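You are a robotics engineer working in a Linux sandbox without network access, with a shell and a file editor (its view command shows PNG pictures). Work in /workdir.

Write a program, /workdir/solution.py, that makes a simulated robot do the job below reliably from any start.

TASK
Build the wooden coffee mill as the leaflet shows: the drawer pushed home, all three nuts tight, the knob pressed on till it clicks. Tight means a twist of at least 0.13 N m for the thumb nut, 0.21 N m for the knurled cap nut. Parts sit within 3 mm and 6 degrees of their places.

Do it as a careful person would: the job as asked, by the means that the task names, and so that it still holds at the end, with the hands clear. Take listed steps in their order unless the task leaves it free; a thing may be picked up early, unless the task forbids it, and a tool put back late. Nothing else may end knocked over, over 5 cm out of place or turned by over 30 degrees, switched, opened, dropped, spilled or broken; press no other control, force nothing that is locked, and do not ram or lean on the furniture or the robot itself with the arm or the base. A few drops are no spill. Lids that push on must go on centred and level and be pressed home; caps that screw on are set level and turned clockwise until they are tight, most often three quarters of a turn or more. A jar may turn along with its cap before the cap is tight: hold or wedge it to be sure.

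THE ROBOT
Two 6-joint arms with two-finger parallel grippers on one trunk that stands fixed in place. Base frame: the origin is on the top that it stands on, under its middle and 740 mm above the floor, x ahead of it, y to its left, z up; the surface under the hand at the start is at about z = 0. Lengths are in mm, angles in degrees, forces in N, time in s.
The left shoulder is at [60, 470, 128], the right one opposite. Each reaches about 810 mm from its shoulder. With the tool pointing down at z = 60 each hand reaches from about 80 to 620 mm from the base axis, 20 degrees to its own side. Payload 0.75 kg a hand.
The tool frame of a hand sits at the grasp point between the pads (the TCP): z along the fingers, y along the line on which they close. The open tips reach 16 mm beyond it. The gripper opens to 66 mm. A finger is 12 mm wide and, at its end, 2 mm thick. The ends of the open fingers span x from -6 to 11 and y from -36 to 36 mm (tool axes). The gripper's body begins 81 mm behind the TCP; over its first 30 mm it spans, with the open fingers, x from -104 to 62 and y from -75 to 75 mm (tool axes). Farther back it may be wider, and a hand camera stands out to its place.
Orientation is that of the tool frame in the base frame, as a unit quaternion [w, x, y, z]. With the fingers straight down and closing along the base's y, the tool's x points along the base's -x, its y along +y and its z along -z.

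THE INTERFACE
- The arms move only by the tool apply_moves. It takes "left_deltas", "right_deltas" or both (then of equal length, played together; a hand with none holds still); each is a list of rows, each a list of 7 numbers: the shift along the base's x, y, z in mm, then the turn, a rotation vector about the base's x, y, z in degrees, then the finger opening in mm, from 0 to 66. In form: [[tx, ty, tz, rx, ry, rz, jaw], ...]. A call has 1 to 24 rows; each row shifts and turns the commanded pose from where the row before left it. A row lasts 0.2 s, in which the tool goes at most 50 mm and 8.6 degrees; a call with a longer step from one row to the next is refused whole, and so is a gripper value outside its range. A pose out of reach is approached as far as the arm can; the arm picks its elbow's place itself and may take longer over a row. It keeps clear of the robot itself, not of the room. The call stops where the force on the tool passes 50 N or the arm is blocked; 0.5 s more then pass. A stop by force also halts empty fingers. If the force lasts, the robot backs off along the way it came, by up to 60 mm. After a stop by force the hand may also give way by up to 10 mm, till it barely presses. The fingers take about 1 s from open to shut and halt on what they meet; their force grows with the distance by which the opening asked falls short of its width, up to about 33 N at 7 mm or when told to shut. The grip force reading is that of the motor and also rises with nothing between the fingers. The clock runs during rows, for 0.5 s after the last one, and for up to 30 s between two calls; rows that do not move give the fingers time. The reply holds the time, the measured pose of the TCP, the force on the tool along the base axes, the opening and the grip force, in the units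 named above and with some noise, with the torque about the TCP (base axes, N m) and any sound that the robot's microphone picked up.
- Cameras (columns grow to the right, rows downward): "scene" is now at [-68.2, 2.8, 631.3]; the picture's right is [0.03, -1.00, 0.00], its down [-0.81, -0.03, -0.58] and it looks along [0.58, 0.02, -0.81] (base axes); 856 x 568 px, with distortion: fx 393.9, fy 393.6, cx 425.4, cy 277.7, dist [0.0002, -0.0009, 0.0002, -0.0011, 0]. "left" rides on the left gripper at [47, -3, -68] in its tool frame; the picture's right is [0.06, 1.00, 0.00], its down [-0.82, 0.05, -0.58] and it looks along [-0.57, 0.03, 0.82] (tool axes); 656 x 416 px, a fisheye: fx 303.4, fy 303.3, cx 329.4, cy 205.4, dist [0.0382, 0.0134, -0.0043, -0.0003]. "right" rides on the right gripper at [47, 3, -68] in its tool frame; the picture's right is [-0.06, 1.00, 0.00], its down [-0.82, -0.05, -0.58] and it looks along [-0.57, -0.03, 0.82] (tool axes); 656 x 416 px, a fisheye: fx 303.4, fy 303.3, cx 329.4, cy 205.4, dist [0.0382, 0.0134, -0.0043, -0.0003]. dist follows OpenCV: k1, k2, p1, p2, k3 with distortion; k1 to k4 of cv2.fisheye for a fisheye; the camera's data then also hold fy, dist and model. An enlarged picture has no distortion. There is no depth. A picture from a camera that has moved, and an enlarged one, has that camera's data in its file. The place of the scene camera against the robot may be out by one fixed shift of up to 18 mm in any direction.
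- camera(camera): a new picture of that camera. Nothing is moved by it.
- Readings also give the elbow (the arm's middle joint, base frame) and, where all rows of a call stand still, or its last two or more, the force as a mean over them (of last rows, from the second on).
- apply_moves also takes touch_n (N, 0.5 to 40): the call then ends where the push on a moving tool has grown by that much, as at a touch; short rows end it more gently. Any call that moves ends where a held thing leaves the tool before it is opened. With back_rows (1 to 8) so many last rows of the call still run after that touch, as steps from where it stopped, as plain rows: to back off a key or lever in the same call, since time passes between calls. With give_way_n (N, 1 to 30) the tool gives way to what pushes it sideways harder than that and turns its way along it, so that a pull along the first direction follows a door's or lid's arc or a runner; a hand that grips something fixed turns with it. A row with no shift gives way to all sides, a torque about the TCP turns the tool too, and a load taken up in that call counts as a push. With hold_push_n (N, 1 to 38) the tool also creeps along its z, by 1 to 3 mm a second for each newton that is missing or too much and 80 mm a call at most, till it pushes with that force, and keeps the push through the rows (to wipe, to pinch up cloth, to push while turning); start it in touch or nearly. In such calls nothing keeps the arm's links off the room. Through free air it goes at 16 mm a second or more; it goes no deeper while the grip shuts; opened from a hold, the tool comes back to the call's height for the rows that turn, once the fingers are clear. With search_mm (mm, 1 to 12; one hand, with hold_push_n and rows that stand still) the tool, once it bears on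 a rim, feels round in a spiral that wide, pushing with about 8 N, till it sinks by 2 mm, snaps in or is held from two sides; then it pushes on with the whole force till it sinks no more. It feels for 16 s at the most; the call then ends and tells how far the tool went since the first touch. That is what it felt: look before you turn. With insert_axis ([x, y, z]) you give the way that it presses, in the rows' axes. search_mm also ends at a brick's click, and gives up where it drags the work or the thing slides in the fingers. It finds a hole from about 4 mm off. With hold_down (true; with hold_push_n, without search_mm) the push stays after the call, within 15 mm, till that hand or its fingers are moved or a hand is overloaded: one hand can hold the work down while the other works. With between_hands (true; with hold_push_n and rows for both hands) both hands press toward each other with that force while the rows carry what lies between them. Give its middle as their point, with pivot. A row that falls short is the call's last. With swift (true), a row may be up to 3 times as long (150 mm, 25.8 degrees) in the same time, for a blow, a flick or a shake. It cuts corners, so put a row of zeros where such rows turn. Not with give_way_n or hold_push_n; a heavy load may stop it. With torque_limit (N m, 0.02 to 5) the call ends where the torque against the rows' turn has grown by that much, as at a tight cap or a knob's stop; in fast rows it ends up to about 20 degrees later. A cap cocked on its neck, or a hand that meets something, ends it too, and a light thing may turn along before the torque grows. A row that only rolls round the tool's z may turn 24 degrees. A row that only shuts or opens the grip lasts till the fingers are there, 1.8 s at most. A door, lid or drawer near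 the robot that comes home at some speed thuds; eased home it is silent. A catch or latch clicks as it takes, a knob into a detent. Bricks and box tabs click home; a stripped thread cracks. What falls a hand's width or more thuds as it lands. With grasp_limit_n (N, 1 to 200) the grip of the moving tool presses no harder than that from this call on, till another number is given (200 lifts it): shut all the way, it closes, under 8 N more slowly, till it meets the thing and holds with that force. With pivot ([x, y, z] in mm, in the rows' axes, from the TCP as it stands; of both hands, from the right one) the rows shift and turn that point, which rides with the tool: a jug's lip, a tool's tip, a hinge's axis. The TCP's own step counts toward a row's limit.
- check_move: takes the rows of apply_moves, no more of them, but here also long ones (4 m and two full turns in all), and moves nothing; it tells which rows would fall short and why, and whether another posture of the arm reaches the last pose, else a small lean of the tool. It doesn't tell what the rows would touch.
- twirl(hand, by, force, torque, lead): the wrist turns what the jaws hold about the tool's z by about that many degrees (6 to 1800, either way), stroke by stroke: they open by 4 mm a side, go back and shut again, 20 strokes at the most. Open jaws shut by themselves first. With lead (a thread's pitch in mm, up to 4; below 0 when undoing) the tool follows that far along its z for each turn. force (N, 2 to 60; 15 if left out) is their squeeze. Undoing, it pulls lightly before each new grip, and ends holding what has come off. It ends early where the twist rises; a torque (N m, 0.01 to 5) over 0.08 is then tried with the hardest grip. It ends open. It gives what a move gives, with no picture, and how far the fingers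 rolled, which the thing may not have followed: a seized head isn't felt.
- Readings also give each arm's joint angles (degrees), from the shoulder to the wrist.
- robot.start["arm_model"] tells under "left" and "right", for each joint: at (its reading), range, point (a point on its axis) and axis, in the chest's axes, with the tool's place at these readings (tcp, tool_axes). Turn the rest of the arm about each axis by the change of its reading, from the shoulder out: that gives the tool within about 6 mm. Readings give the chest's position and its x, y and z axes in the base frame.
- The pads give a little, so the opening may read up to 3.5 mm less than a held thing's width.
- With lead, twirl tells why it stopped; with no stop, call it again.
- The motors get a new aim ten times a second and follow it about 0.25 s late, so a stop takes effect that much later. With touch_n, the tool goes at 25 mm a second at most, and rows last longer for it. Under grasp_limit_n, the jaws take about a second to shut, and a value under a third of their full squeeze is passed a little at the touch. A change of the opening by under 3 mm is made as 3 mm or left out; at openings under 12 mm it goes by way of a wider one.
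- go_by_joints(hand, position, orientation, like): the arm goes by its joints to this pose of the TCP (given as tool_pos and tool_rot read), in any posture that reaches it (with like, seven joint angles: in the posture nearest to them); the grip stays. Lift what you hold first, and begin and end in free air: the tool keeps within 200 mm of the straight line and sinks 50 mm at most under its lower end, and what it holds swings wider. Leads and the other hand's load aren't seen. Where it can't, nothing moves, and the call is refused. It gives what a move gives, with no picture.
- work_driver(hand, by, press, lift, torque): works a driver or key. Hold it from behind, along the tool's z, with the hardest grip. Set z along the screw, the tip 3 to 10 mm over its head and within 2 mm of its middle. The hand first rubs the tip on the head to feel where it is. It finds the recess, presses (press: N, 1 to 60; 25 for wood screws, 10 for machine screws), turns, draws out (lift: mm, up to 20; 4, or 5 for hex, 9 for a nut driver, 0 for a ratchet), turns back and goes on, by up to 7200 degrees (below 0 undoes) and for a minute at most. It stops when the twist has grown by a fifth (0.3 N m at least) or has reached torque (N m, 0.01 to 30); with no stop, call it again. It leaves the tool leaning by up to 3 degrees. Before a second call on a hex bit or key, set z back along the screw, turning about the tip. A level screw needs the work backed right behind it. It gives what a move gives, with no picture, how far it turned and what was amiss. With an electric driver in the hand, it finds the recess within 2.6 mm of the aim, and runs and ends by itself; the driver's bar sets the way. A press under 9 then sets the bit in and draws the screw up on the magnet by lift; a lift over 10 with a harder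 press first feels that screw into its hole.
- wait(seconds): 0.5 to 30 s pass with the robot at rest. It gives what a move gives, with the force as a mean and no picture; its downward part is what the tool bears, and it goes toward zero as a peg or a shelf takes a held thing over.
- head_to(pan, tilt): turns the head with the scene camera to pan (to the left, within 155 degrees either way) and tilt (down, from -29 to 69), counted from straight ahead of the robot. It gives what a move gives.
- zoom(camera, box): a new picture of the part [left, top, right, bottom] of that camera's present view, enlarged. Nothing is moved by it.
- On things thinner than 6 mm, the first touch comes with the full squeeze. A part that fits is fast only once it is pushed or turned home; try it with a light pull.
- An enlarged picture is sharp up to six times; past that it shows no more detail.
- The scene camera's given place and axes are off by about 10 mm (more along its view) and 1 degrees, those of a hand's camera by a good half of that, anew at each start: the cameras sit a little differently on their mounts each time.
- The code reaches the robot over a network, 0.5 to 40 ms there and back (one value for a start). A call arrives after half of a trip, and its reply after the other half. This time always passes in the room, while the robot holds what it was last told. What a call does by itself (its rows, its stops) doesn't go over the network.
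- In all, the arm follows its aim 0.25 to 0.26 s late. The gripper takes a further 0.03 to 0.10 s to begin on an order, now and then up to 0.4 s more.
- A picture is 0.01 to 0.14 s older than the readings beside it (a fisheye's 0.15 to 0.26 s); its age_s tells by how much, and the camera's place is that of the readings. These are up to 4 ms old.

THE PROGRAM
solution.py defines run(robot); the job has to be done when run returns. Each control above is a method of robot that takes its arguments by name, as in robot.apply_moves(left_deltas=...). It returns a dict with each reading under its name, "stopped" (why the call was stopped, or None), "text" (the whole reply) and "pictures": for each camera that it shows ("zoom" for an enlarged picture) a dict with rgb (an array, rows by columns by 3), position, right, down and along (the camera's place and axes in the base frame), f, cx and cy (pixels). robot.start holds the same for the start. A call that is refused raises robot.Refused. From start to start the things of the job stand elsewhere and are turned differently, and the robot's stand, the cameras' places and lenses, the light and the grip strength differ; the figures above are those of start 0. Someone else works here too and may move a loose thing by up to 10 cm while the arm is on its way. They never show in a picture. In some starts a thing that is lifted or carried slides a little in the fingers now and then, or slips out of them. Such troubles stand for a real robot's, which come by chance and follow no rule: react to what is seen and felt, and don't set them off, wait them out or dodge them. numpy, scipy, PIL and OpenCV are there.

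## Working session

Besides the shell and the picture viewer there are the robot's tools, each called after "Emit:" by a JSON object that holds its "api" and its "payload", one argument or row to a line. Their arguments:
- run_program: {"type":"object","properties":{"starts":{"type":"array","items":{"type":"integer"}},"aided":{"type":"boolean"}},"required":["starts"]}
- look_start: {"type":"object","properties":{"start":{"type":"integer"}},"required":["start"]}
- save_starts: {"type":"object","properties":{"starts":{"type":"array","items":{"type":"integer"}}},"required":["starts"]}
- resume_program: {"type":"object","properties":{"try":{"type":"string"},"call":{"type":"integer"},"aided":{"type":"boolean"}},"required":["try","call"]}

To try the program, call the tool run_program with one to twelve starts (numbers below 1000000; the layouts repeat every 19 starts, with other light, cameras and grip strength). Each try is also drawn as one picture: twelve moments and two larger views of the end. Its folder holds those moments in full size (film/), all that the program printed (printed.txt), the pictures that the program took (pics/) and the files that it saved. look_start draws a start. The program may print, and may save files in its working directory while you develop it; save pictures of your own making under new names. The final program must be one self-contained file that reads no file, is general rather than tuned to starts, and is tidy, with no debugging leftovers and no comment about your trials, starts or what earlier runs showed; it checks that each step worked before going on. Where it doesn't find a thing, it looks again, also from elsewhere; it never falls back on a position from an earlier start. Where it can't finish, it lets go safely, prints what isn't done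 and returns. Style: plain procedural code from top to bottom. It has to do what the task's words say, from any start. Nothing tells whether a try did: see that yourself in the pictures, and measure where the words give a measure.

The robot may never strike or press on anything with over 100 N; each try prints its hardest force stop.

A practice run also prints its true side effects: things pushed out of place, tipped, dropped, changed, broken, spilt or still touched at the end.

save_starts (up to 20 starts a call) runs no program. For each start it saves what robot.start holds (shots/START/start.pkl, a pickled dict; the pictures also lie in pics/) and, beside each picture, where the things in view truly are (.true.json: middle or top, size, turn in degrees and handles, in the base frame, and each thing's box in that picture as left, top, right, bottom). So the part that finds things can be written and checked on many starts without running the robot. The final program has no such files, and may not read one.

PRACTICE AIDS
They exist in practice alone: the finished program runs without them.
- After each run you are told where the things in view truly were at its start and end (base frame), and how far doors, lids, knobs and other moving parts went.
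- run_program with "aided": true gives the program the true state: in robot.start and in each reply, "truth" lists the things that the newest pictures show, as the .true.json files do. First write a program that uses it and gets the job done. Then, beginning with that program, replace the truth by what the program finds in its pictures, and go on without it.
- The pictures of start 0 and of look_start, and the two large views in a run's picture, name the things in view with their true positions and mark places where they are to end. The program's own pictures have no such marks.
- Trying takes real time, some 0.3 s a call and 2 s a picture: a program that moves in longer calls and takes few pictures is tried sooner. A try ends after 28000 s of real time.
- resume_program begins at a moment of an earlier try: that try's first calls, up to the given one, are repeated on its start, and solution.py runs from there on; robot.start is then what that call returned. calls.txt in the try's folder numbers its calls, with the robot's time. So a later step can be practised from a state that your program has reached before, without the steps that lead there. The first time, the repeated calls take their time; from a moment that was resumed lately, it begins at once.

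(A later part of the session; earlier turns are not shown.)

```bash
cd /workdir && cat src/a_head.py src/b_shapes.py src/c_parts.py
```

```text
import cv2
import numpy as np
from scipy import ndimage, optimize
from scipy.spatial.transform import Rotation

X, Y, Z = np.eye(3)


# ---------------------------------------------------------------- poses (4 x 4 matrices; mm and degrees)

def unit(v):
    v = np.asarray(v, float)
    return v / (np.linalg.norm(v, axis=-1, keepdims=True) + 1e-12)


def pose(place=(0, 0, 0), turn=(0, 0, 0)):
    T = np.eye(4)
    T[:3, :3] = Rotation.from_rotvec(np.array(turn, float), degrees=True).as_matrix()
    T[:3, 3] = place
    return T


def flat(x, y, z, yaw=0.0):
    return pose((x, y, z), (0, 0, yaw))


def inv(T):
    return np.linalg.inv(T)


def carry(T, points):
    points = np.asarray(points, float)
    return points @ T[..., :3, :3].swapaxes(-1, -2) + (T[..., None, :3, 3] if T.ndim > 2 else T[:3, 3])


def nudge(T, step):
    """T shifted by step[:3] and turned about its own origin by the rotation vector step[3:]."""
    out = pose(turn=step[3:]) @ T
    out[:3, 3] = T[:3, 3] + step[:3]
    return out


def gap(A, B):
    """The step that nudges A onto B."""
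    turn = Rotation.from_matrix(B[:3, :3] @ A[:3, :3].T).as_rotvec(degrees=True)
    return np.r_[B[:3, 3] - A[:3, 3], turn]


def lifted(T, height):
    return pose((0, 0, height)) @ T


def yaw_of(T):
    return np.degrees(np.arctan2(T[1, 0] - T[0, 1], T[0, 0] + T[1, 1]))


def tilt_of(T):
    return np.degrees(np.arccos(np.clip(T[2, 2], -1, 1)))


def wrap(angle, period=360.0):
    return (angle + period / 2) % period - period / 2


def heading(angle):
    a = np.radians(angle)
    return np.stack([np.cos(a), np.sin(a), 0 * a], -1)


def bearing(v):
    return np.degrees(np.arctan2(v[1], v[0]))


def size(v):
    return float(np.linalg.norm(v))


# ---------------------------------------------------------------- solids, their edges, and what hides them
# An edge point is a row of 13 numbers: place, tangent, the normals of the two faces that meet, fillet radius.

SMOOTH = 0.6  # an edge with this fillet or more shows only as an outline


def section(outline, holes=()):
    """A flat shape as a grid of distances from its outline, below zero inside."""
    low = outline.min(0) - 1
    cell = max(0.15, np.ptp(outline, axis=0).max() / 500)
    mask = np.zeros(np.ceil((outline.max(0) + 1 - low) / cell).astype(int)[::-1] + 1, np.uint8)
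    for shape, value in [(outline, 1)] + [(hole, 0) for hole in holes]:
        cv2.fillPoly(mask, [np.round((shape - low) / cell * 16).astype(np.int32)], value, shift=4)
    outside, inside = (cv2.distanceTransform(m, cv2.DIST_L2, 5) for m in (1 - mask, mask))
    return (outside - inside + 1) * cell, low, cell


def solid(edges, at, spacing, **shape):
    edges = np.vstack(edges)
    dots = edges[::max(1, round(3 / spacing)), :3]
    return dict(edges=edges, at=at, spacing=spacing, dots=dots, **shape)


def straight_edge(a, b, face1, face2, fillet, spacing):
    n = int(size(b - a) / spacing + 0.63)
    points = a + (np.arange(n)[:, None] + 0.5) / max(n, 1) * (b - a)
    return np.hstack([points, np.tile(np.r_[unit(b - a), face1, face2, fillet], (n, 1))])


def side_normals(shape):
    """The outward normal of each side of a counter-clockwise shape."""
    sides = unit(np.roll(shape, -1, 0) - shape)
    return np.c_[sides[:, 1], -sides[:, 0]]


def polygon(radii, count, start=0.0, at=(0, 0)):
    """Corners round a point; the radii repeat count times."""
    radii = np.tile(radii, count)
    return heading(start + np.arange(len(radii)) * 360 / len(radii))[:, :2] * radii[:, None] + at


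def lathe(corners, at=np.eye(4), spacing=1.0):
    """A turned solid from its corners (radius, height and, if any, fillet), counter-clockwise."""
    corners = np.array([(*corner, 0)[:3] for corner in corners], float)
    profile, normals, edges = corners[:, :2], side_normals(corners[:, :2]), []
    for i, (r, z, fillet) in enumerate(corners):
        if r > 0:
            n = max(10, int(2 * np.pi * r / spacing + 0.63))
            out = heading(np.arange(n) * 360 / n)
            faces = [out * nr + Z * nz for nr, nz in (normals[i - 1], normals[i])]
            edges.append(np.hstack([out * r + Z * z, np.cross(Z, out), *faces, np.full((n, 1), fillet)]))
    radius = profile[:, 0].max()
    return solid(edges, at, spacing, profile=profile, bevel=0.0,
                 section=section(np.where(profile[:, :1] > 0, profile, profile - [1, 0])),
                 low=np.array([-radius, -radius, profile[:, 1].min()]),
                 high=np.array([radius, radius, profile[:, 1].max()]))


def prism(outline, z0, z1, at=np.eye(4), holes=(), fillet=0.0, bevel=0.0, spacing=1.0):
    """An upright solid on a counter-clockwise outline; a bevel cuts its upper and lower edges."""
    outline, holes, edges = np.array(outline, float), [np.array(hole, float)[::-1] for hole in holes], []
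    for shape in [outline] + holes:
        normals = np.pad(side_normals(shape), ((0, 0), (0, 1)))
        before = np.roll(normals, 1, 0)
        bend = (normals * before).sum(1, keepdims=True)
        full = np.pad(shape, ((0, 0), (0, 1)))
        cut = full - bevel * (normals + before) / (1 + bend)
        for i, normal in enumerate(normals):
            j = (i + 1) % len(shape)
            for z, up in ((z0, -Z), (z1, Z)):
                slope = unit(normal + up) if bevel else normal
                edges.append(straight_edge(cut[i] + z * Z, cut[j] + z * Z, slope, up, fillet, spacing))
                if bevel:
                    level = z * Z - bevel * up
                    edges.append(straight_edge(full[i] + level, full[j] + level, normal, slope, 0, spacing))
            edges.append(straight_edge(full[i] + (z0 + bevel) * Z, full[i] + (z1 - bevel) * Z, before[i], normal,
                                       fillet if bend[i] < 0.3 else SMOOTH, spacing))
    return solid(edges, at, spacing, section=section(outline, holes), bevel=bevel,
                 low=np.r_[outline.min(0), z0], high=np.r_[outline.max(0), z1])


def rectangle(x0, x1, y0, y1):
    return [(x0, y0), (x1, y0), (x1, y1), (x0, y1)]


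def box(x0, x1, y0, y1, z0, z1, **options):
    return prism(rectangle(x0, x1, y0, y1), z0, z1, **options)


def placed(solids, T):
    return [dict(body, at=T @ body['at']) for body in solids]


def distance(body, points):
    """How far points, given in a solid's own frame, are from it; below zero inside."""
    field, low, cell = body['section']
    turned = 'profile' in body
    plane = np.stack([np.hypot(points[..., 0], points[..., 1]), points[..., 2]], -1) if turned else points[..., :2]
    grid = (plane - low) / cell
    near = np.clip(np.round(grid), 0, np.array(field.shape[::-1]) - 1)
    flat_way = field[near[..., 1].astype(int), near[..., 0].astype(int)]
    flat_way = np.where(flat_way > 0, np.hypot(flat_way, np.linalg.norm(grid - near, axis=-1) * cell), flat_way)
    if turned:
        return flat_way
    up = np.maximum(body['low'][2] - points[..., 2], points[..., 2] - body['high'][2])
    return np.where((flat_way > 0) & (up > 0), np.hypot(flat_way, up), np.maximum(flat_way, up))


def clearance(solids, poses, others, enough=25.0):
    """For each pose of the solids, how far they stay from the others, up to what is enough."""
    room = np.full(len(poses), enough)
    middles = np.array([carry(other['at'], (other['low'] + other['high']) / 2) for other in others])
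    radii = np.array([size(other['high'] - other['low']) / 2 for other in others])
    for body in solids:
        at, radius = poses @ body['at'], size(body['high'] - body['low']) / 2
        middle = carry(at, [(body['low'] + body['high']) / 2])
        close = np.linalg.norm(middle - middles, axis=-1) < radius + radii + enough
        for k in np.flatnonzero(close.any(0)):
            other, which = others[k], np.flatnonzero(close[:, k] & (room > -3))
            which = which[distance(other, carry(inv(other['at']), middle[which, 0])) < radius + room[which]]
            if len(which):
                between = inv(other['at']) @ at[which]
                room[which] = np.minimum.reduce([room[which], distance(other, carry(between, body['dots'])).min(1),
                                                 distance(body, carry(inv(between), other['dots'])).min(1)])
    return room


def all_dots(solids):
    return np.vstack([carry(body['at'], body['dots']) for body in solids])


def flanks(body, eye):
    """The lines along which a turned solid curves out of sight."""
    lines = []
    profile = body['profile']
    for (r0, z0), (r1, z1) in zip(profile, np.roll(profile, -1, 0)):
        if z1 - z0 > 0.01 and r0 + r1 > 0:
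            c = (r0 + (r1 - r0) / (z1 - z0) * (eye[2] - z0)) / (size(eye[:2]) + 1e-9)
            if abs(c) < 0.99:
                for side in (-1, 1):
                    out = heading(bearing(eye) + side * np.degrees(np.arccos(c)))
                    lines.append(straight_edge(out * r0 + Z * z0, out * r1 + Z * z1, unit(eye), -unit(eye), 0,
                                               body['spacing']))
    return lines


def edge_points(solids, eye):
    """For each edge point: its corner, where it shows on its fillet, its tangent, and whether it can show."""
    out = []
    for body in solids:
        at = body['at']
        own_eye = carry(inv(at), eye)
        rows = np.vstack([body['edges']] + (flanks(body, own_eye) if 'profile' in body and 'plain' not in body else []))
        corner, tangent, face1, face2, fillet = np.split(rows, [3, 6, 9, 12], 1)
        sight = own_eye - corner
        front1, front2 = (face1 * sight).sum(1) > 0, (face2 * sight).sum(1) > 0
        graze = unit(np.cross(tangent, sight))
        graze *= np.sign((graze * (face1 + face2)).sum(1, keepdims=True))
        inset = (face1 + face2) / np.maximum(1 + (face1 * face2).sum(1, keepdims=True), 0.1)
        shown = corner + fillet * (np.where((front1 != front2)[:, None], graze, unit(face1 + face2)) - inset)
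        shows = (front1 != front2) | (front1 & (fillet[:, 0] < SMOOTH))
        out.append((carry(at, corner), carry(at, shown), tangent @ at[:3, :3].T, shows))
    return [np.concatenate(column) for column in zip(*out)]


def hidden(solids, points, eye):
    """Which of the points have a solid between them and the eye."""
    out = np.zeros(len(points), bool)
    for body in solids:
        back = inv(body['at'])
        start = carry(back, points)
        way = carry(back, eye) - start
        way[np.abs(way) < 1e-9] = 1e-9
        a, b = (body['low'] + 0.15 - start) / way, (body['high'] - 0.15 - start) / way
        enter, leave = np.maximum(np.minimum(a, b).max(1), 0), np.minimum(np.maximum(a, b).min(1), 1)
        rays = np.flatnonzero((leave > enter) & ~out)
        if len(rays):
            share = enter[rays, None] + (leave - enter)[rays, None] * np.linspace(0, 1, 28)
            depth = distance(body, start[rays, None] + share[..., None] * way[rays, None])
            out[rays] = depth.min(1) < -0.12 - 0.3 * body['bevel']
    return out

# ---------------------------------------------------------------- the mill's parts, the other things, the hand
# A part's own frame lies on its axis, at its underside, as it sits in the mill. The case's front faces its -y.

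def plain(body, bore=0.0):
    """A solid whose edges don't show, but for those of a bore within this radius."""
    return dict(body, edges=body['edges'][np.hypot(*body['edges'][:, :2].T) < bore], plain=True)


POSTS = (-50, 50)
CRANK_ARM = 80.0
KNOB_HEIGHT = 38.2
CASE_WALLS = [(-60, -56), (-30.6, -56), (-28.8, -53), (-28.8, 40), (28.8, 40), (28.8, -53), (30.6, -56), (60, -56),
              (60, 56), (-60, 56)]
COGS = polygon([18, 18, 15.9, 15.9], 10, -4.5)
SHAPES = {
    'case': [box(-68, 68, -64, 64, 0, 12, spacing=2, fillet=3.5), prism(CASE_WALLS, 12, 50, spacing=2),
             box(-60, 60, -56, 56, 50, 74, spacing=2), box(-63, 63, -59, 59, 74, 80, spacing=2, fillet=2.5),
             box(-25, 25, -56.3, -56, 56, 68, spacing=2),
             lathe([(4.2, 80), (26.9, 80), (26.9, 96), (24.8, 96), (23.3, 94), (23.3, 88), (5.4, 88), (4.2, 86.8)],
                   spacing=1.5)]
    + [lathe([(0, 80), (5.9, 80), (5.9, 136, 1), (2.9, 136), (2.9, 154.7), (1.6, 156), (0, 156)], flat(x, 0, 0))
       for x in POSTS],
    'drawer': [prism(rectangle(-28, 28, 0, 94), 0, 36.2, holes=[rectangle(-24.3, 24.3, 3.5, 90.3)], fillet=1.2,
                     spacing=1.5),
               plain(box(-27, 27, 1, 93, 0, 4, spacing=3)), box(-29, 29, -8, 0, 0, 40.2, fillet=1.5, spacing=1.5),
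               lathe([(0, 8), (5.8, 8), (5.8, 16.7), (9.7, 19, 0.6), (9.7, 30.1, 1.5), (0, 30.1)],
                     pose((0, 0, 20.3), (90, 0, 0)))],
    'shaft': [lathe([(0, 0), (4, 0), (4, 7), (15, 7), (8, 25), (6, 25), (6, 87.6), (5.55, 88.1), (0, 88.1)]),
              prism(polygon([4.68], 6, 30), 86, 100.1, bevel=0.84, spacing=0.7),
              lathe([(0, 100), (2.95, 100), (2.95, 109.6), (1.6, 111), (0, 111)], spacing=0.7)],
    'ring': [lathe([(16, 0), (22.95, 0), (22.95, 18.9), (17.95, 18.9), (12.75, 11.85)])]
    + [box(-3.85, 3.85, a, b, 0.75, 6.6, fillet=0.5, spacing=0.5) for a, b in ((22, 26.6), (-26.6, -22))],
    'hopper': [lathe([(27.45, 0), (30.8, 0), (30.8, 19.4), (38.8, 29.3), (38.8, 49.3, 0.8), (35.6, 49.3), (35.6, 29.4),
                      (27.45, 19.3)], spacing=1.5)],
    'bridge': [lathe([(6.3, 0), (12.95, 0, 0.8), (12.95, 10.1, 0.8), (6.3, 10.1)])]
    + [lathe([(3.5, 0), (9.95, 0, 0.8), (9.95, 10.1, 0.8), (3.5, 10.1)], flat(x, 0, 0)) for x in POSTS]
    + [box(a, b, -6.7, 6.7, 0, 9.7, fillet=0.8) for a, b in ((-44, -9), (9, 44))],
    'thumb nut': [prism(polygon([11.5, 11.18, 10.83, 11.18], 12), 0, 13.1, bevel=0.5, spacing=0.7),
                  plain(lathe([(3.23, 0), (5, 0), (5, 13.1), (3.23, 13.1)], spacing=0.5), 4)],
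    'collar': [lathe([(6.4, 1), (7.4, 0), (9.9, 0), (10.4, 0.5), (10.4, 12.5), (9.9, 13), (7.4, 13), (6.4, 12)],
                     spacing=0.7)],
    'wheel': [prism(COGS, 0, 9, holes=[COGS * 0.36], bevel=0.5, spacing=0.7)],
    'crank': [lathe([(6, 0, 1), (10.95, 0, 1), (10.95, 13.2, 1), (6, 13.2, 1)]),
              plain(prism(polygon([7.5], 6, 30), 0, 13.2, holes=[polygon([4.85], 6, 30)], spacing=0.7), 5.2),
              box(10, 78, -5.85, 5.85, 0.5, 8.9, fillet=1.5),
              lathe([(0, 0.3), (9.9, 0.3, 1), (9.9, 9, 1), (3.5, 9), (3.5, 24.2), (2.5, 25.2), (0, 25.2)],
                    flat(CRANK_ARM, 0, 0), spacing=0.7)],
    'cap nut': [prism(polygon([12.1, 11.78, 11.4, 11.78], 12), 0, 11, bevel=0.5, spacing=0.7),
                lathe([(0, 11), (11.15, 11), (9.15, 15.9, SMOOTH), (3.9, 19.3, SMOOTH), (0, 19.4)], spacing=0.7)],
    'knob': [lathe([(3.8, 17), (3.8, 1), (4.8, 0), (11.8, 0), (12.4, 0.6), (12.4, 18), (14.8, 25.2, 3), (14.8, 32.1),
                    (8.9, 38.2), (0, 38.2), (0, 17)])],
    'block': [lathe([(4.4, 0), (27.8, 0, 0.5), (27.8, 16, 0.5), (4.4, 16)], spacing=1.5)],
    'leaflet': [box(-222, 222, -10, 312, -5, 0, at=pose(turn=(63, 0, 0)), spacing=4)],
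}

# The straight edges of the finger on the tool's +y side, with its pad at y = 0.
FINGER_EDGES = np.array([
    [(7.65, -0.11, 16.25), (-2.23, -0.11, 15.8)], [(7.65, -0.11, 16.25), (15.09, 4.05, -23.44)],
    [(-2.23, -0.11, 15.8), (-24.7, 6.13, -45.3)], [(7.65, 1.62, 16.25), (15.17, 19.66, -23.44)],
    [(1.24, 1.62, -0.7), (4.9, 3.7, -20.55)], [(1.24, 1.62, -0.7), (-3.49, 3.7, -20.94)]])
TIP = np.array([2.7, 0, 16.0])


def finger_solids(side):
    """One finger as wedges that widen toward its root, with its pad at y = 0."""
    wedges = []
    for near, far, x0, x1 in ((0, 4, -3.5, 8.3), (4, 12, -6.5, 10), (12, 24, -11, 12.5), (24, 42, -18, 16),
                              (42, 62, -25, 20), (62, 97, -35, 30)):
        back = [min(1.8 + 0.45 * v, 42) for v in (near, far)]
        outline = [(0, 16 - far), (back[1], 16 - far), (back[0], 16 - near), (0, 16 - near)]
        outline = [(side * y, z) for y, z in outline][::side]
        wedges.append(prism(outline, x0, x1, at=pose(turn=120 * unit([1, 1, 1])), spacing=3 + far / 20))
    return wedges


def finger_screen(side):
    """A plate through one finger that hides from the hand's camera what that finger hides."""
    back, far = (a + (b - a) * 80 / (a[2] - b[2]) for a, b in FINGER_EDGES[[3, 2]] * [1, side, 1])
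    corners = np.array([(8.3, 0.3 * side, 16.8), back + X, far - X, (-2.9, -0.5 * side, 16.6)])
    at = pose(corners[0])
    normal = unit(np.cross(back - corners[0], far - corners[0]))
    at[:3, :3] = np.array([unit(back - corners[0]), np.cross(normal, unit(back - corners[0])), normal]).T
    return prism(carry(inv(at), corners)[:, :2], -0.4, 0.4, at=at, spacing=10)


FINGERS = {side: finger_solids(side) for side in (-1, 1)}
SCREENS = {side: [finger_screen(side)] for side in (-1, 1)}
PALM = [box(-36, 36, -78, 78, -135, -81, spacing=8), box(-108, -36, -30, 30, -165, -81, spacing=10),
        box(34, 66, -18, 18, -110, -56, spacing=6), lathe([(0, -245), (48, -245), (48, -135), (0, -135)], spacing=15)]


def pair(fingers, opening):
    return [body for side in (-1, 1) for body in placed(fingers[side], pose((0, side * opening / 2, 0)))]


def hand_solids(opening):
    return pair(FINGERS, opening) + PALM
```

```bash
cd /workdir && cat src/d_fit.py src/e_arm.py src/f_move.py
```

```text
# ---------------------------------------------------------------- pictures, and fitting solids to their edges

def as_view(picture):
    """A picture with its camera. 'at' is the camera's pose: x to the right, y down, z along the view."""
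    at = pose(picture['position'])
    at[:3, :3] = Rotation.from_matrix(np.array([picture[k] for k in ('right', 'down', 'along')]).T).as_matrix()
    rgb = np.asarray(picture['rgb'])
    return dict(at=at, rgb=rgb, tone=np.sqrt(rgb.astype(np.float32) + 4), f=picture['f'],
                centre=np.array([picture['cx'], picture['cy']]), layers={}, screens=[],
                fisheye=picture['dist'] if picture.get('model') == 'fisheye' else None)


def project(view, points):
    p = carry(inv(view['at']), points)
    if view['fisheye'] is None:
        return p[..., :2] / np.maximum(p[..., 2:], 1e-3) * view['f'] + view['centre']
    r = np.hypot(p[..., :1], p[..., 1:2]) + 1e-9
    a = np.minimum(np.arctan2(r, p[..., 2:]), 1.5)
    return p[..., :2] / r * a * np.polyval(list(view['fisheye'])[::-1] + [1], a * a) * view['f'] + view['centre']


def rays_through(view, pixels):
    """The directions in which these pixels look."""
    p = (np.asarray(pixels, float) - view['centre']) / view['f']
    if view['fisheye'] is not None:
        a = r = np.linalg.norm(p, axis=-1, keepdims=True) + 1e-9
        for _ in range(5):
            a = r / np.polyval(list(view['fisheye'])[::-1] + [1], a * a)
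        p = p / r * np.tan(np.minimum(a, 1.5))
    return unit(np.concatenate([p, np.ones_like(p[..., :1])], -1)) @ view['at'][:3, :3].T


def in_frame(view, pixels, margin=3):
    height, width = view['rgb'].shape[:2]
    inside = (pixels > margin).all(-1) & (pixels < np.array([width, height]) - 1 - margin).all(-1)
    if view['fisheye'] is not None:
        inside &= np.linalg.norm(pixels - view['centre'], axis=-1) < 335
    return inside


def pixels_per_mm(view, point):
    across = unit(np.cross(point - view['at'][:3, 3], view['at'][:3, 1]))
    return size(project(view, point + across) - project(view, point))


def sample(image, pixels):
    """The image's values at these places."""
    places = pixels.reshape(-1, 2).astype(np.float32)
    padded = np.zeros((len(places) // 1024 + 1, 1024, 2), np.float32)
    padded.reshape(-1, 2)[:len(places)] = places
    values = cv2.remap(image, padded, None, cv2.INTER_LINEAR, borderMode=cv2.BORDER_REPLICATE)
    return values.reshape(padded.size // 2, -1)[:len(places)].reshape(pixels.shape[:-1] + image.shape[2:])


def edge_layer(view, blur):
    """Per pixel, at this blur: the edge's strength and its doubled direction, and the strength of mere grain."""
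    blur = 2 ** (round(2 * np.log2(max(blur, 1.0))) / 2)
    if blur not in view['layers']:
        soft = cv2.GaussianBlur(view['tone'], (0, 0), blur)
        gx, gy = (cv2.Sobel(soft, cv2.CV_32F, dx, 1 - dx, ksize=1) * (blur * 1.25) for dx in (1, 0))
        xx, yy, xy = (gx * gx).mean(2), (gy * gy).mean(2), (gx * gy).mean(2)
        grain = max(0.12, 3.0 * float(np.sqrt(np.percentile((xx + yy)[::3, ::3], 35))))
        view['layers'][blur] = np.dstack([xx + yy, xx - yy, 2 * xy]), grain
    return view['layers'][blur]


def visible_edges(solids, T, view, others=()):
    """Edge points and tangents, in the solids' own frame, that this view shows when they stand at T."""
    eye = view['at'][:3, 3]
    corners, points, tangents, shows = edge_points(solids, carry(inv(T), eye))
    keep = np.flatnonzero(shows & in_frame(view, project(view, carry(T, points))))
    keep = keep[~hidden(placed(solids, T) + list(others) + view['screens'], carry(T, corners[keep]), eye)]
    return points[keep], tangents[keep]


def edge_pixels(view, T, points, tangents):
    pixels = project(view, carry(T, points))
    along = unit(project(view, carry(T, points + 0.1 * tangents)) - pixels)
    return pixels, np.stack([-along[..., 1], along[..., 0]], -1)


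def across(values, normals):
    """From edge_layer's values: the squared strength across the normals less that along the edge."""
    nx, ny = normals[..., 0], normals[..., 1]
    return values[..., 1] * (nx * nx - ny * ny) + values[..., 2] * 2 * nx * ny


def agreement(view, pixels, normals, blur):
    """Near 1 where the picture has an edge of the expected direction, about 0 in clutter or on a blank."""
    layer, grain = edge_layer(view, blur)
    values = sample(layer, pixels)
    return across(values, normals) / (values[..., 0] + 4 * grain ** 2) * in_frame(view, pixels, 0)


def nearest_edges(view, pixels, normals, reach):
    """How far along each normal the likeliest edge lies, and how much it counts."""
    layer, grain = edge_layer(view, reach / 6)
    steps = np.linspace(-1, 1, 25) * max(reach, 3.0)
    values = sample(layer, pixels[:, None] + steps[:, None] * normals[:, None])
    strength = np.sqrt(np.maximum(across(values, normals[:, None]), 0))
    before, middle, after = strength[:, :-2], strength[:, 1:-1], strength[:, 2:]
    clear = middle ** 2 / (values[:, 1:-1, 0] + grain ** 2)
    merit = ((middle >= before) & (middle > after)) * clear * middle ** 0.3 * np.exp(-2 * (steps[1:-1] / steps[-1]) ** 2)
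    pick = np.arange(len(pixels)), merit.argmax(1)
    between = (after[pick] - before[pick]) / (2 * (2 * middle[pick] - before[pick] - after[pick]) + 1e-9)
    weight = (merit[pick] > 0) * clear[pick] ** 2 * middle[pick] / (middle[pick] + 3 * grain)
    return steps[1:-1][pick[1]] + np.clip(between, -1, 1) * (steps[1] - steps[0]), weight


def refine(solids, T, views, spread, others=(), reaches=(2.5, 1.6, 1.0, 0.6, 0.4)):
    """Moves T until the solids' edges lie on the pictures' edges.

    spread says how far each of the six freedoms may lie from T; reaches are the search widths in mm.
    Returns the pose and the share of edge points that found an edge; it is low if those all run one way.
    """
    guess, stiff = T, np.diag(1 / np.array(spread, float) ** 2)
    for reach in reaches:
        edges = [visible_edges(solids, T, view, others) for view in views]
        for _ in range(3):
            found = []
            for view, (points, tangents) in zip(views, edges):
                if len(points):
                    scale = pixels_per_mm(view, carry(T, points.mean(0)))
                    pixels, normals = edge_pixels(view, T, points, tangents)
                    miss, weight = nearest_edges(view, pixels, normals, reach * scale)
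                    moved = [project(view, carry(nudge(T, 0.01 * step), points)) - pixels for step in np.eye(6)]
                    found.append(((np.array(moved) * normals).sum(2).T / 0.01, miss, weight,
                                  np.full(len(miss), max(reach * scale, 3.0) / 3), normals))
            if not found:
                return T, 0.0
            rows, misses, weights, widths, normals = map(np.concatenate, zip(*found))
            step = np.zeros(6)
            for _ in range(4):
                trust = weights / (1 + ((misses - rows @ step) / widths) ** 2) ** 2
                weighted = rows.T * trust / (2 * widths) ** 2
                step = np.linalg.solve(weighted @ rows + stiff, weighted @ misses + stiff @ gap(T, guess))
            T = nudge(T, step)
    return T, np.sqrt(abs(np.linalg.det(normals.T * trust @ normals)) / max(np.linalg.det(normals.T @ normals), 100))

# ---------------------------------------------------------------- the arms
# Joint angles: the arm's bearing, the upper arm's lean, the elbow's bend, forearm roll, wrist bend, wrist roll.

HANDS = ('left', 'right')
LOWEST, HIGHEST = np.array([-170, -60, 26, -100, 14, -168]), np.array([170, 76, 158, 100, 122, 168])
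STIFFNESS = np.array([0.75, 4.6, 4.0, 0.18, 0.65, 0.18])  # N m a degree
STILL = np.zeros(6)
state = {}


def ask(control, **arguments):
    reply = getattr(state['robot'], control)(**arguments)
    if 'left_tool_pos' in reply:
        state['reading'] = reply
    sounds = ''.join(line for line in reply['text'].split('\n') if 'heard' in line)
    state['clicked'] |= 'snap' in sounds or 'click' in sounds
    return reply


def reading(hand, name):
    return state['reading'][f'{hand}_{name}']


def learn_arms(start):
    state.update(shoulder={}, offsets={}, command={}, slack={}, jaw={}, lens={}, mount={})
    for hand in HANDS:
        model = start['arm_model'][hand]
        shoulder, elbow, wrist, tool = np.array([model['point'][i] for i in (1, 3, 5)] + [model['tcp']])
        state['links'] = size(elbow - shoulder), size(wrist - elbow), size(tool - wrist)
        state['shoulder'][hand] = shoulder + start['chest position']
        state['offsets'][hand] = np.zeros(9)  # of the six joints, and of the shoulder's place
        state['jaw'][hand] = 66.0


def euler(axes, angles):
    angles = np.stack(angles, -1)
    matrices = Rotation.from_euler(axes, angles.reshape(-1, len(axes)), degrees=True).as_matrix()
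    return matrices.reshape(angles.shape[:-1] + (3, 3))


def arm_pose(hand, angles, offsets=np.zeros(9)):
    """The tool's pose at these joint readings."""
    q = np.moveaxis(angles + offsets[:6], -1, 0)
    upper, fore = euler('ZY', (q[0], q[1])), euler('ZY', (q[0], q[1] + q[2]))
    T = np.zeros(upper.shape[:-2] + (4, 4)) + np.eye(4)
    T[..., :3, :3] = fore @ euler('ZYZ', q[3:])
    links = sum(length * link[..., :3, 2] for length, link in zip(state['links'], (upper, fore, T)))
    T[..., :3, 3] = state['shoulder'][hand] + offsets[6:] + links
    return T


def arm_angles(hand, T, offsets=np.zeros(9)):
    """The joint readings at which the tool has this pose."""
    upper, fore, last = state['links']
    x, y, z = np.moveaxis(T[..., :3, 3] - last * T[..., :3, 2] - state['shoulder'][hand] - offsets[6:], -1, 0)
    bend = np.arccos(np.clip((x * x + y * y + z * z - upper ** 2 - fore ** 2) / (2 * upper * fore), -1, 1))
    lean = np.arctan2(np.hypot(x, y), z) - np.arctan2(fore * np.sin(bend), upper + fore * np.cos(bend))
    q = np.degrees([np.arctan2(y, x), lean, bend])
    W = euler('ZY', (q[0], q[1] + q[2])).swapaxes(-1, -2) @ T[..., :3, :3]
    wrist = [np.arctan2(W[..., 1, 2], W[..., 0, 2]), np.arccos(np.clip(W[..., 2, 2], -1, 1)),
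             np.arctan2(W[..., 2, 1], -W[..., 2, 0])]
    return np.moveaxis(np.concatenate([q, np.degrees(wrist)]), 0, -1) - offsets[:6]


def angles_now(hand):
    T = pose(reading(hand, 'tool_pos'))
    T[:3, :3] = Rotation.from_quat(np.roll(reading(hand, 'tool_rot'), -1)).as_matrix()
    return arm_angles(hand, T)


def angles_for(hand, T):
    return arm_angles(hand, T, state['offsets'][hand])


def tool_at(hand, angles):
    return arm_pose(hand, angles, state['offsets'][hand])


def tool_now(hand):
    return tool_at(hand, angles_now(hand))


def within_reach(angles):
    return ((angles > LOWEST) & (angles < HIGHEST)).all(-1)


def pointing(place, yaw=0.0, pitch=0.0):
    """The fingers down, the camera looking toward yaw; pitch swings the fingers that way too."""
    return flat(*place, yaw) @ pose(turn=(0, 180 - pitch, 0))


def stretch(angles):
    """How far the wrist is out from the shoulder."""
    return np.sin(np.radians([angles[1], angles[1] + angles[2]])) @ state['links'][:2]


def sag(angles):
    """How far each joint hangs beyond its command."""
    return np.array([0, max(stretch(angles) - 140, 0) / 310, 0.55, 0, 0, 0])


def friction(angles):
    """How far each joint trails its command."""
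    return np.array([0.1, max(stretch(angles) - 40, 150) / 550, 0.45, 0.13, 0.14, 0.1])


def relax(hand):
    """Takes all push out of the arm: it gets a known command under which it stays where it is."""
    angles = angles_now(hand)
    state['slack'][hand] = np.zeros(6)
    state['command'][hand] = T = arm_pose(hand, angles - sag(angles))
    try:
        ask('go_by_joints', hand=hand, position=T[:3, 3].tolist(), like=list(reading(hand, 'joint angles')),
            orientation=np.roll(Rotation.from_matrix(T[:3, :3]).as_quat(), 1).tolist())
    except state['robot'].Refused:
        state['command'][hand] = arm_pose(hand, angles)


def play(hand, rows, **options):
    for first in range(0, len(rows), 24):
        deltas = [[*map(float, row), float(state['jaw'][hand])] for row in rows[first:first + 24]]
        reply = ask('apply_moves', **{hand + '_deltas': deltas}, **options)
        for row in rows[first:first + 24]:
            state['command'][hand] = nudge(state['command'][hand], row)
        if reply['stopped'] or 'out of reach' in reply['text']:
            relax(hand)
            if 'left the tool' in reply['text'] and held_by(hand):
                raise Failed(f'the {held_by(hand)} slipped from the fingers')
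            break
    return reply


def command_angles(hand, commands):
    """Takes the command through these joint angles."""
    poses, rows = [state['command'][hand], *arm_pose(hand, np.array(commands))], []
    for A, B in zip(poses, poses[1:]):
        move = gap(A, B)
        parts = int(max(size(move[:3]) / 49, size(move[3:]) / 8.5)) + 1
        rows += [move / parts] * parts
    return play(hand, rows + [STILL])


def follow(hand, way, step=40.0, keep=1.0):
    """Takes the arm from the first of these joint angles through the others, and takes up its slack as it goes.

    keep is the share that stays, from row to row, of what the command is ahead beyond the slack.
    """
    commands, slack = [], state['slack'][hand]
    ahead = arm_angles(hand, state['command'][hand]) + sag(way[0]) - slack - way[0]
    for a, b in zip(way, way[1:]):
        poses = arm_pose(hand, np.linspace(a, b, 7))
        moves = np.array([gap(A, B) for A, B in zip(poses, poses[1:])])
        longest = max(np.linalg.norm(moves[:, :3], axis=1).max() / step, np.linalg.norm(moves[:, 3:], axis=1).max() / 7.5)
        count = int(6 * longest) + 1
        for angles in np.linspace(a, b, count + 1)[1:]:
            slack, ahead = np.clip(slack + 3 * (b - a) / count, -friction(angles), friction(angles)), keep * ahead
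            commands.append(angles - sag(angles) + slack + ahead)
    state['slack'][hand] = slack
    return command_angles(hand, commands)


def bear_down(hand, angles, force):
    """Sets the command so that the joints, standing at these angles, press the fingertips straight down."""
    heights = carry(tool_at(hand, angles + np.vstack([np.zeros(6), 0.1 * np.eye(6)])), [TIP])[:, 0, 2]
    torques = force * np.degrees(heights[0] - heights[1:]) / 100
    start = arm_angles(hand, state['command'][hand])
    return command_angles(hand, np.linspace(start, angles - sag(angles) + torques / STIFFNESS, 4)[1:])


def roll(hand, angle, step=23.5, **options):
    """Turns the last joint alone; clockwise as seen from behind the hand."""
    count = int(abs(angle) / step) + 1
    return play(hand, [np.r_[0, 0, 0, state['command'][hand][:3, 2] * angle / count]] * count + [STILL], **options)
# ---------------------------------------------------------------- where things are, and moving among them
# things[name] has its kind and one of: at (on the table), seat (in the case's frame), held (the hand, and the pose in
# its tool's frame), near (the point where it got lost).

things = {}
TABLE = [box(-1000, 1000, -1000, 1000, -200, 0, spacing=500)]
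ROBOT = [body for y in (-470, 470) for body in (
    prism(polygon([108], 8, 22.5), 0, 24, flat(60, y, 0), spacing=6), box(-140, 0, y - 50, y + 50, 0, 75, spacing=8),
    lathe([(0, 0), (64, 0), (64, 165), (0, 165)], flat(60, y, 0), spacing=8))]
ROBOT += [lathe([(0, 0), (54, 0), (54, 8), (49, 8), (49, 50), (42, 75), (0, 75)], spacing=6),
          lathe([(0, 0), *[(25, z) for z in range(0, 621, 20)], (0, 620)], pose((0, 0, 40), (0, -19, 0)), spacing=8)]


class Failed(Exception):
    """A step could not be done."""


def place_of(name):
    thing = things[name]
    if 'seat' in thing:
        return things['case']['at'] @ thing['seat']
    if 'held' in thing:
        return tool_now(thing['held'][0]) @ thing['held'][1]
    return thing.get('at')


def note_place(name, **where):
    things[name] = dict(kind=things[name]['kind'], **where)


def note_lost(name):
    note_place(name, near=place_of(name)[:3, 3])


def shape_of(name):
    return SHAPES[things[name]['kind']]


def solids_around(*but):
    """Everything that stands on the table or sits in the mill."""
    return [body for name, thing in things.items() if name not in but and ('at' in thing or 'seat' in thing)
            for body in placed(shape_of(name), place_of(name))]


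def held_by(hand):
    return next((name for name, thing in things.items() if thing.get('held', [None])[0] == hand), None)


def opening_of(hand):
    return max(reading(hand, 'finger_gap'), state['jaw'][hand])


def other(hand):
    return HANDS[1 - HANDS.index(hand)]


def missing(names):
    return [name for name in names if place_of(name) is None]


def obstacles(hand):
    """What the hand has to keep clear of. A part that isn't found yet may stand anywhere on the table."""
    level = 100 if missing(['shaft']) else 40 if missing(SEATS) else 0
    return (solids_around() + ROBOT + placed(TABLE, pose(level * Z))
            + placed(hand_solids(opening_of(other(hand))), tool_now(other(hand))))


def raised(hand, angles, height):
    """The same pose at least this high, drawn in toward the shoulder as far as that needs."""
    T = tool_at(hand, angles)
    T[2, 3] = max(T[2, 3], height)
    inward = unit((state['shoulder'][hand] - T[:3, 3]) * [1, 1, 0])
    while angles_for(hand, T)[2] < min(angles[2], 35) - 1:
        T[:3, 3] += 5 * inward
    return np.clip(angles_for(hand, T), np.minimum(LOWEST, angles), np.maximum(HIGHEST, angles))


def route(hand, goal):
    """Joint angles from here to the goal: the lowest way up, across and down that keeps clear of everything."""
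    start, name = angles_now(hand), held_by(hand)
    moving = hand_solids(opening_of(hand)) + (placed(shape_of(name), things[name]['held'][1]) if name else [])
    others, ways = obstacles(hand), []
    heights = sorted(tool_at(hand, angles)[2, 3] for angles in (start, goal))
    for height in [0] + list(np.arange(heights[0] + 20, 400, 30)):
        way = [start, raised(hand, start, height), raised(hand, goal, height), goal]
        samples = np.vstack([np.linspace(a, b, int(np.abs(b - a).max() / 2.5) + 2) for a, b in zip(way, way[1:])])
        poses = tool_at(hand, samples)
        room = clearance(moving, poses, others, 35.0)
        need = 30.0
        for end in (0, -1):
            need = np.minimum(need, room[end] - 2 + 0.2 * np.linalg.norm(poses[:, :3, 3] - poses[end, :3, 3], axis=1))
        ways.append(((room - need).min(), way))
        if ways[-1][0] >= 0:
            break
    return max(ways, key=lambda entry: entry[0])[1]


def travel(hand, T):
    """Takes the tool through free air to about this pose."""
    for _ in range(3):
        way = route(hand, angles_for(hand, T))
        reply = follow(hand, way, 30.0 if held_by(hand) else 42.0, keep=0.6)
        miss = gap(tool_now(hand), T)
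        if not reply['stopped'] and size(miss[:3]) < 25 and size(miss[3:]) < 8:
            return
    raise Failed(f'the {hand} arm does not get through')


def glide(hand, T, step=15.0):
    """Moves the tool to this pose on a straight line, by so many mm a row."""
    start = tool_now(hand)
    move = gap(start, T)
    count = int(max(size(move[:3]) / step, size(move[3:]) / 5)) + 1
    way = angles_for(hand, np.array([nudge(start, move * k / count) for k in range(count + 1)]))
    return follow(hand, way)


def settle(hand, T, direction=Z, within=0.7, tries=5):
    """Corrects the tool's pose until it lies on the line through T that has this direction."""
    for _ in range(tries):
        miss = gap(tool_now(hand), T)
        along = miss[:3] @ direction
        if size(miss[:3] - along * direction) < within and abs(along) < 2.5 and size(miss[3:]) < 1:
            break
        glide(hand, pose(-np.clip(along, -1.5, 1.5) * direction) @ T, 5.0)


def creep(hand, T, direction, within=1.0, longest=12.0, give=7.0):
    """Closes in on T along the direction in ever shorter steps, and keeps to the line meanwhile.

    The arm is a spring: where it is held up by so many mm, it eases off again. Returns how far it is short.
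    """
    def short():
        return (T[:3, 3] - tool_now(hand)[:3, 3]) @ direction

    lag = 0.0
    for _ in range(40):
        before = short()
        if before < within:
            break
        step = min(longest, max(0.7 * before, min(before, 3.0), lag / 2))
        stopped = glide(hand, pose((step - before) * direction) @ T, max(step / 3, 1.5))['stopped']
        lag = max(0.0, lag + step - before + short())
        if stopped or lag > give and before - short() < 0.3 * step:
            relax(hand)
            break
    return short()


def rise(hand, height, direction=Z):
    """Moves the tool straight away by at least this much."""
    goal = pose((height + 3) * direction) @ tool_now(hand)
    for _ in range(4):
        if (goal[:3, 3] - tool_now(hand)[:3, 3]) @ direction > 6:
            glide(hand, goal, 8.0)


def back_off(hand, length):
    rise(hand, length, -tool_now(hand)[:3, 2])


def set_jaw(hand, opening, **options):
    state['jaw'][hand] = float(np.clip(opening, 0, 66))
    return play(hand, [STILL] * 3, **options)


def park(hand):
    T = pointing(state['shoulder'][hand] * [1, 1, 0] + [260, 0, 230], 0, 10)
    if size(gap(tool_now(hand), T)[:3]) > 40:
        travel(hand, T)
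```

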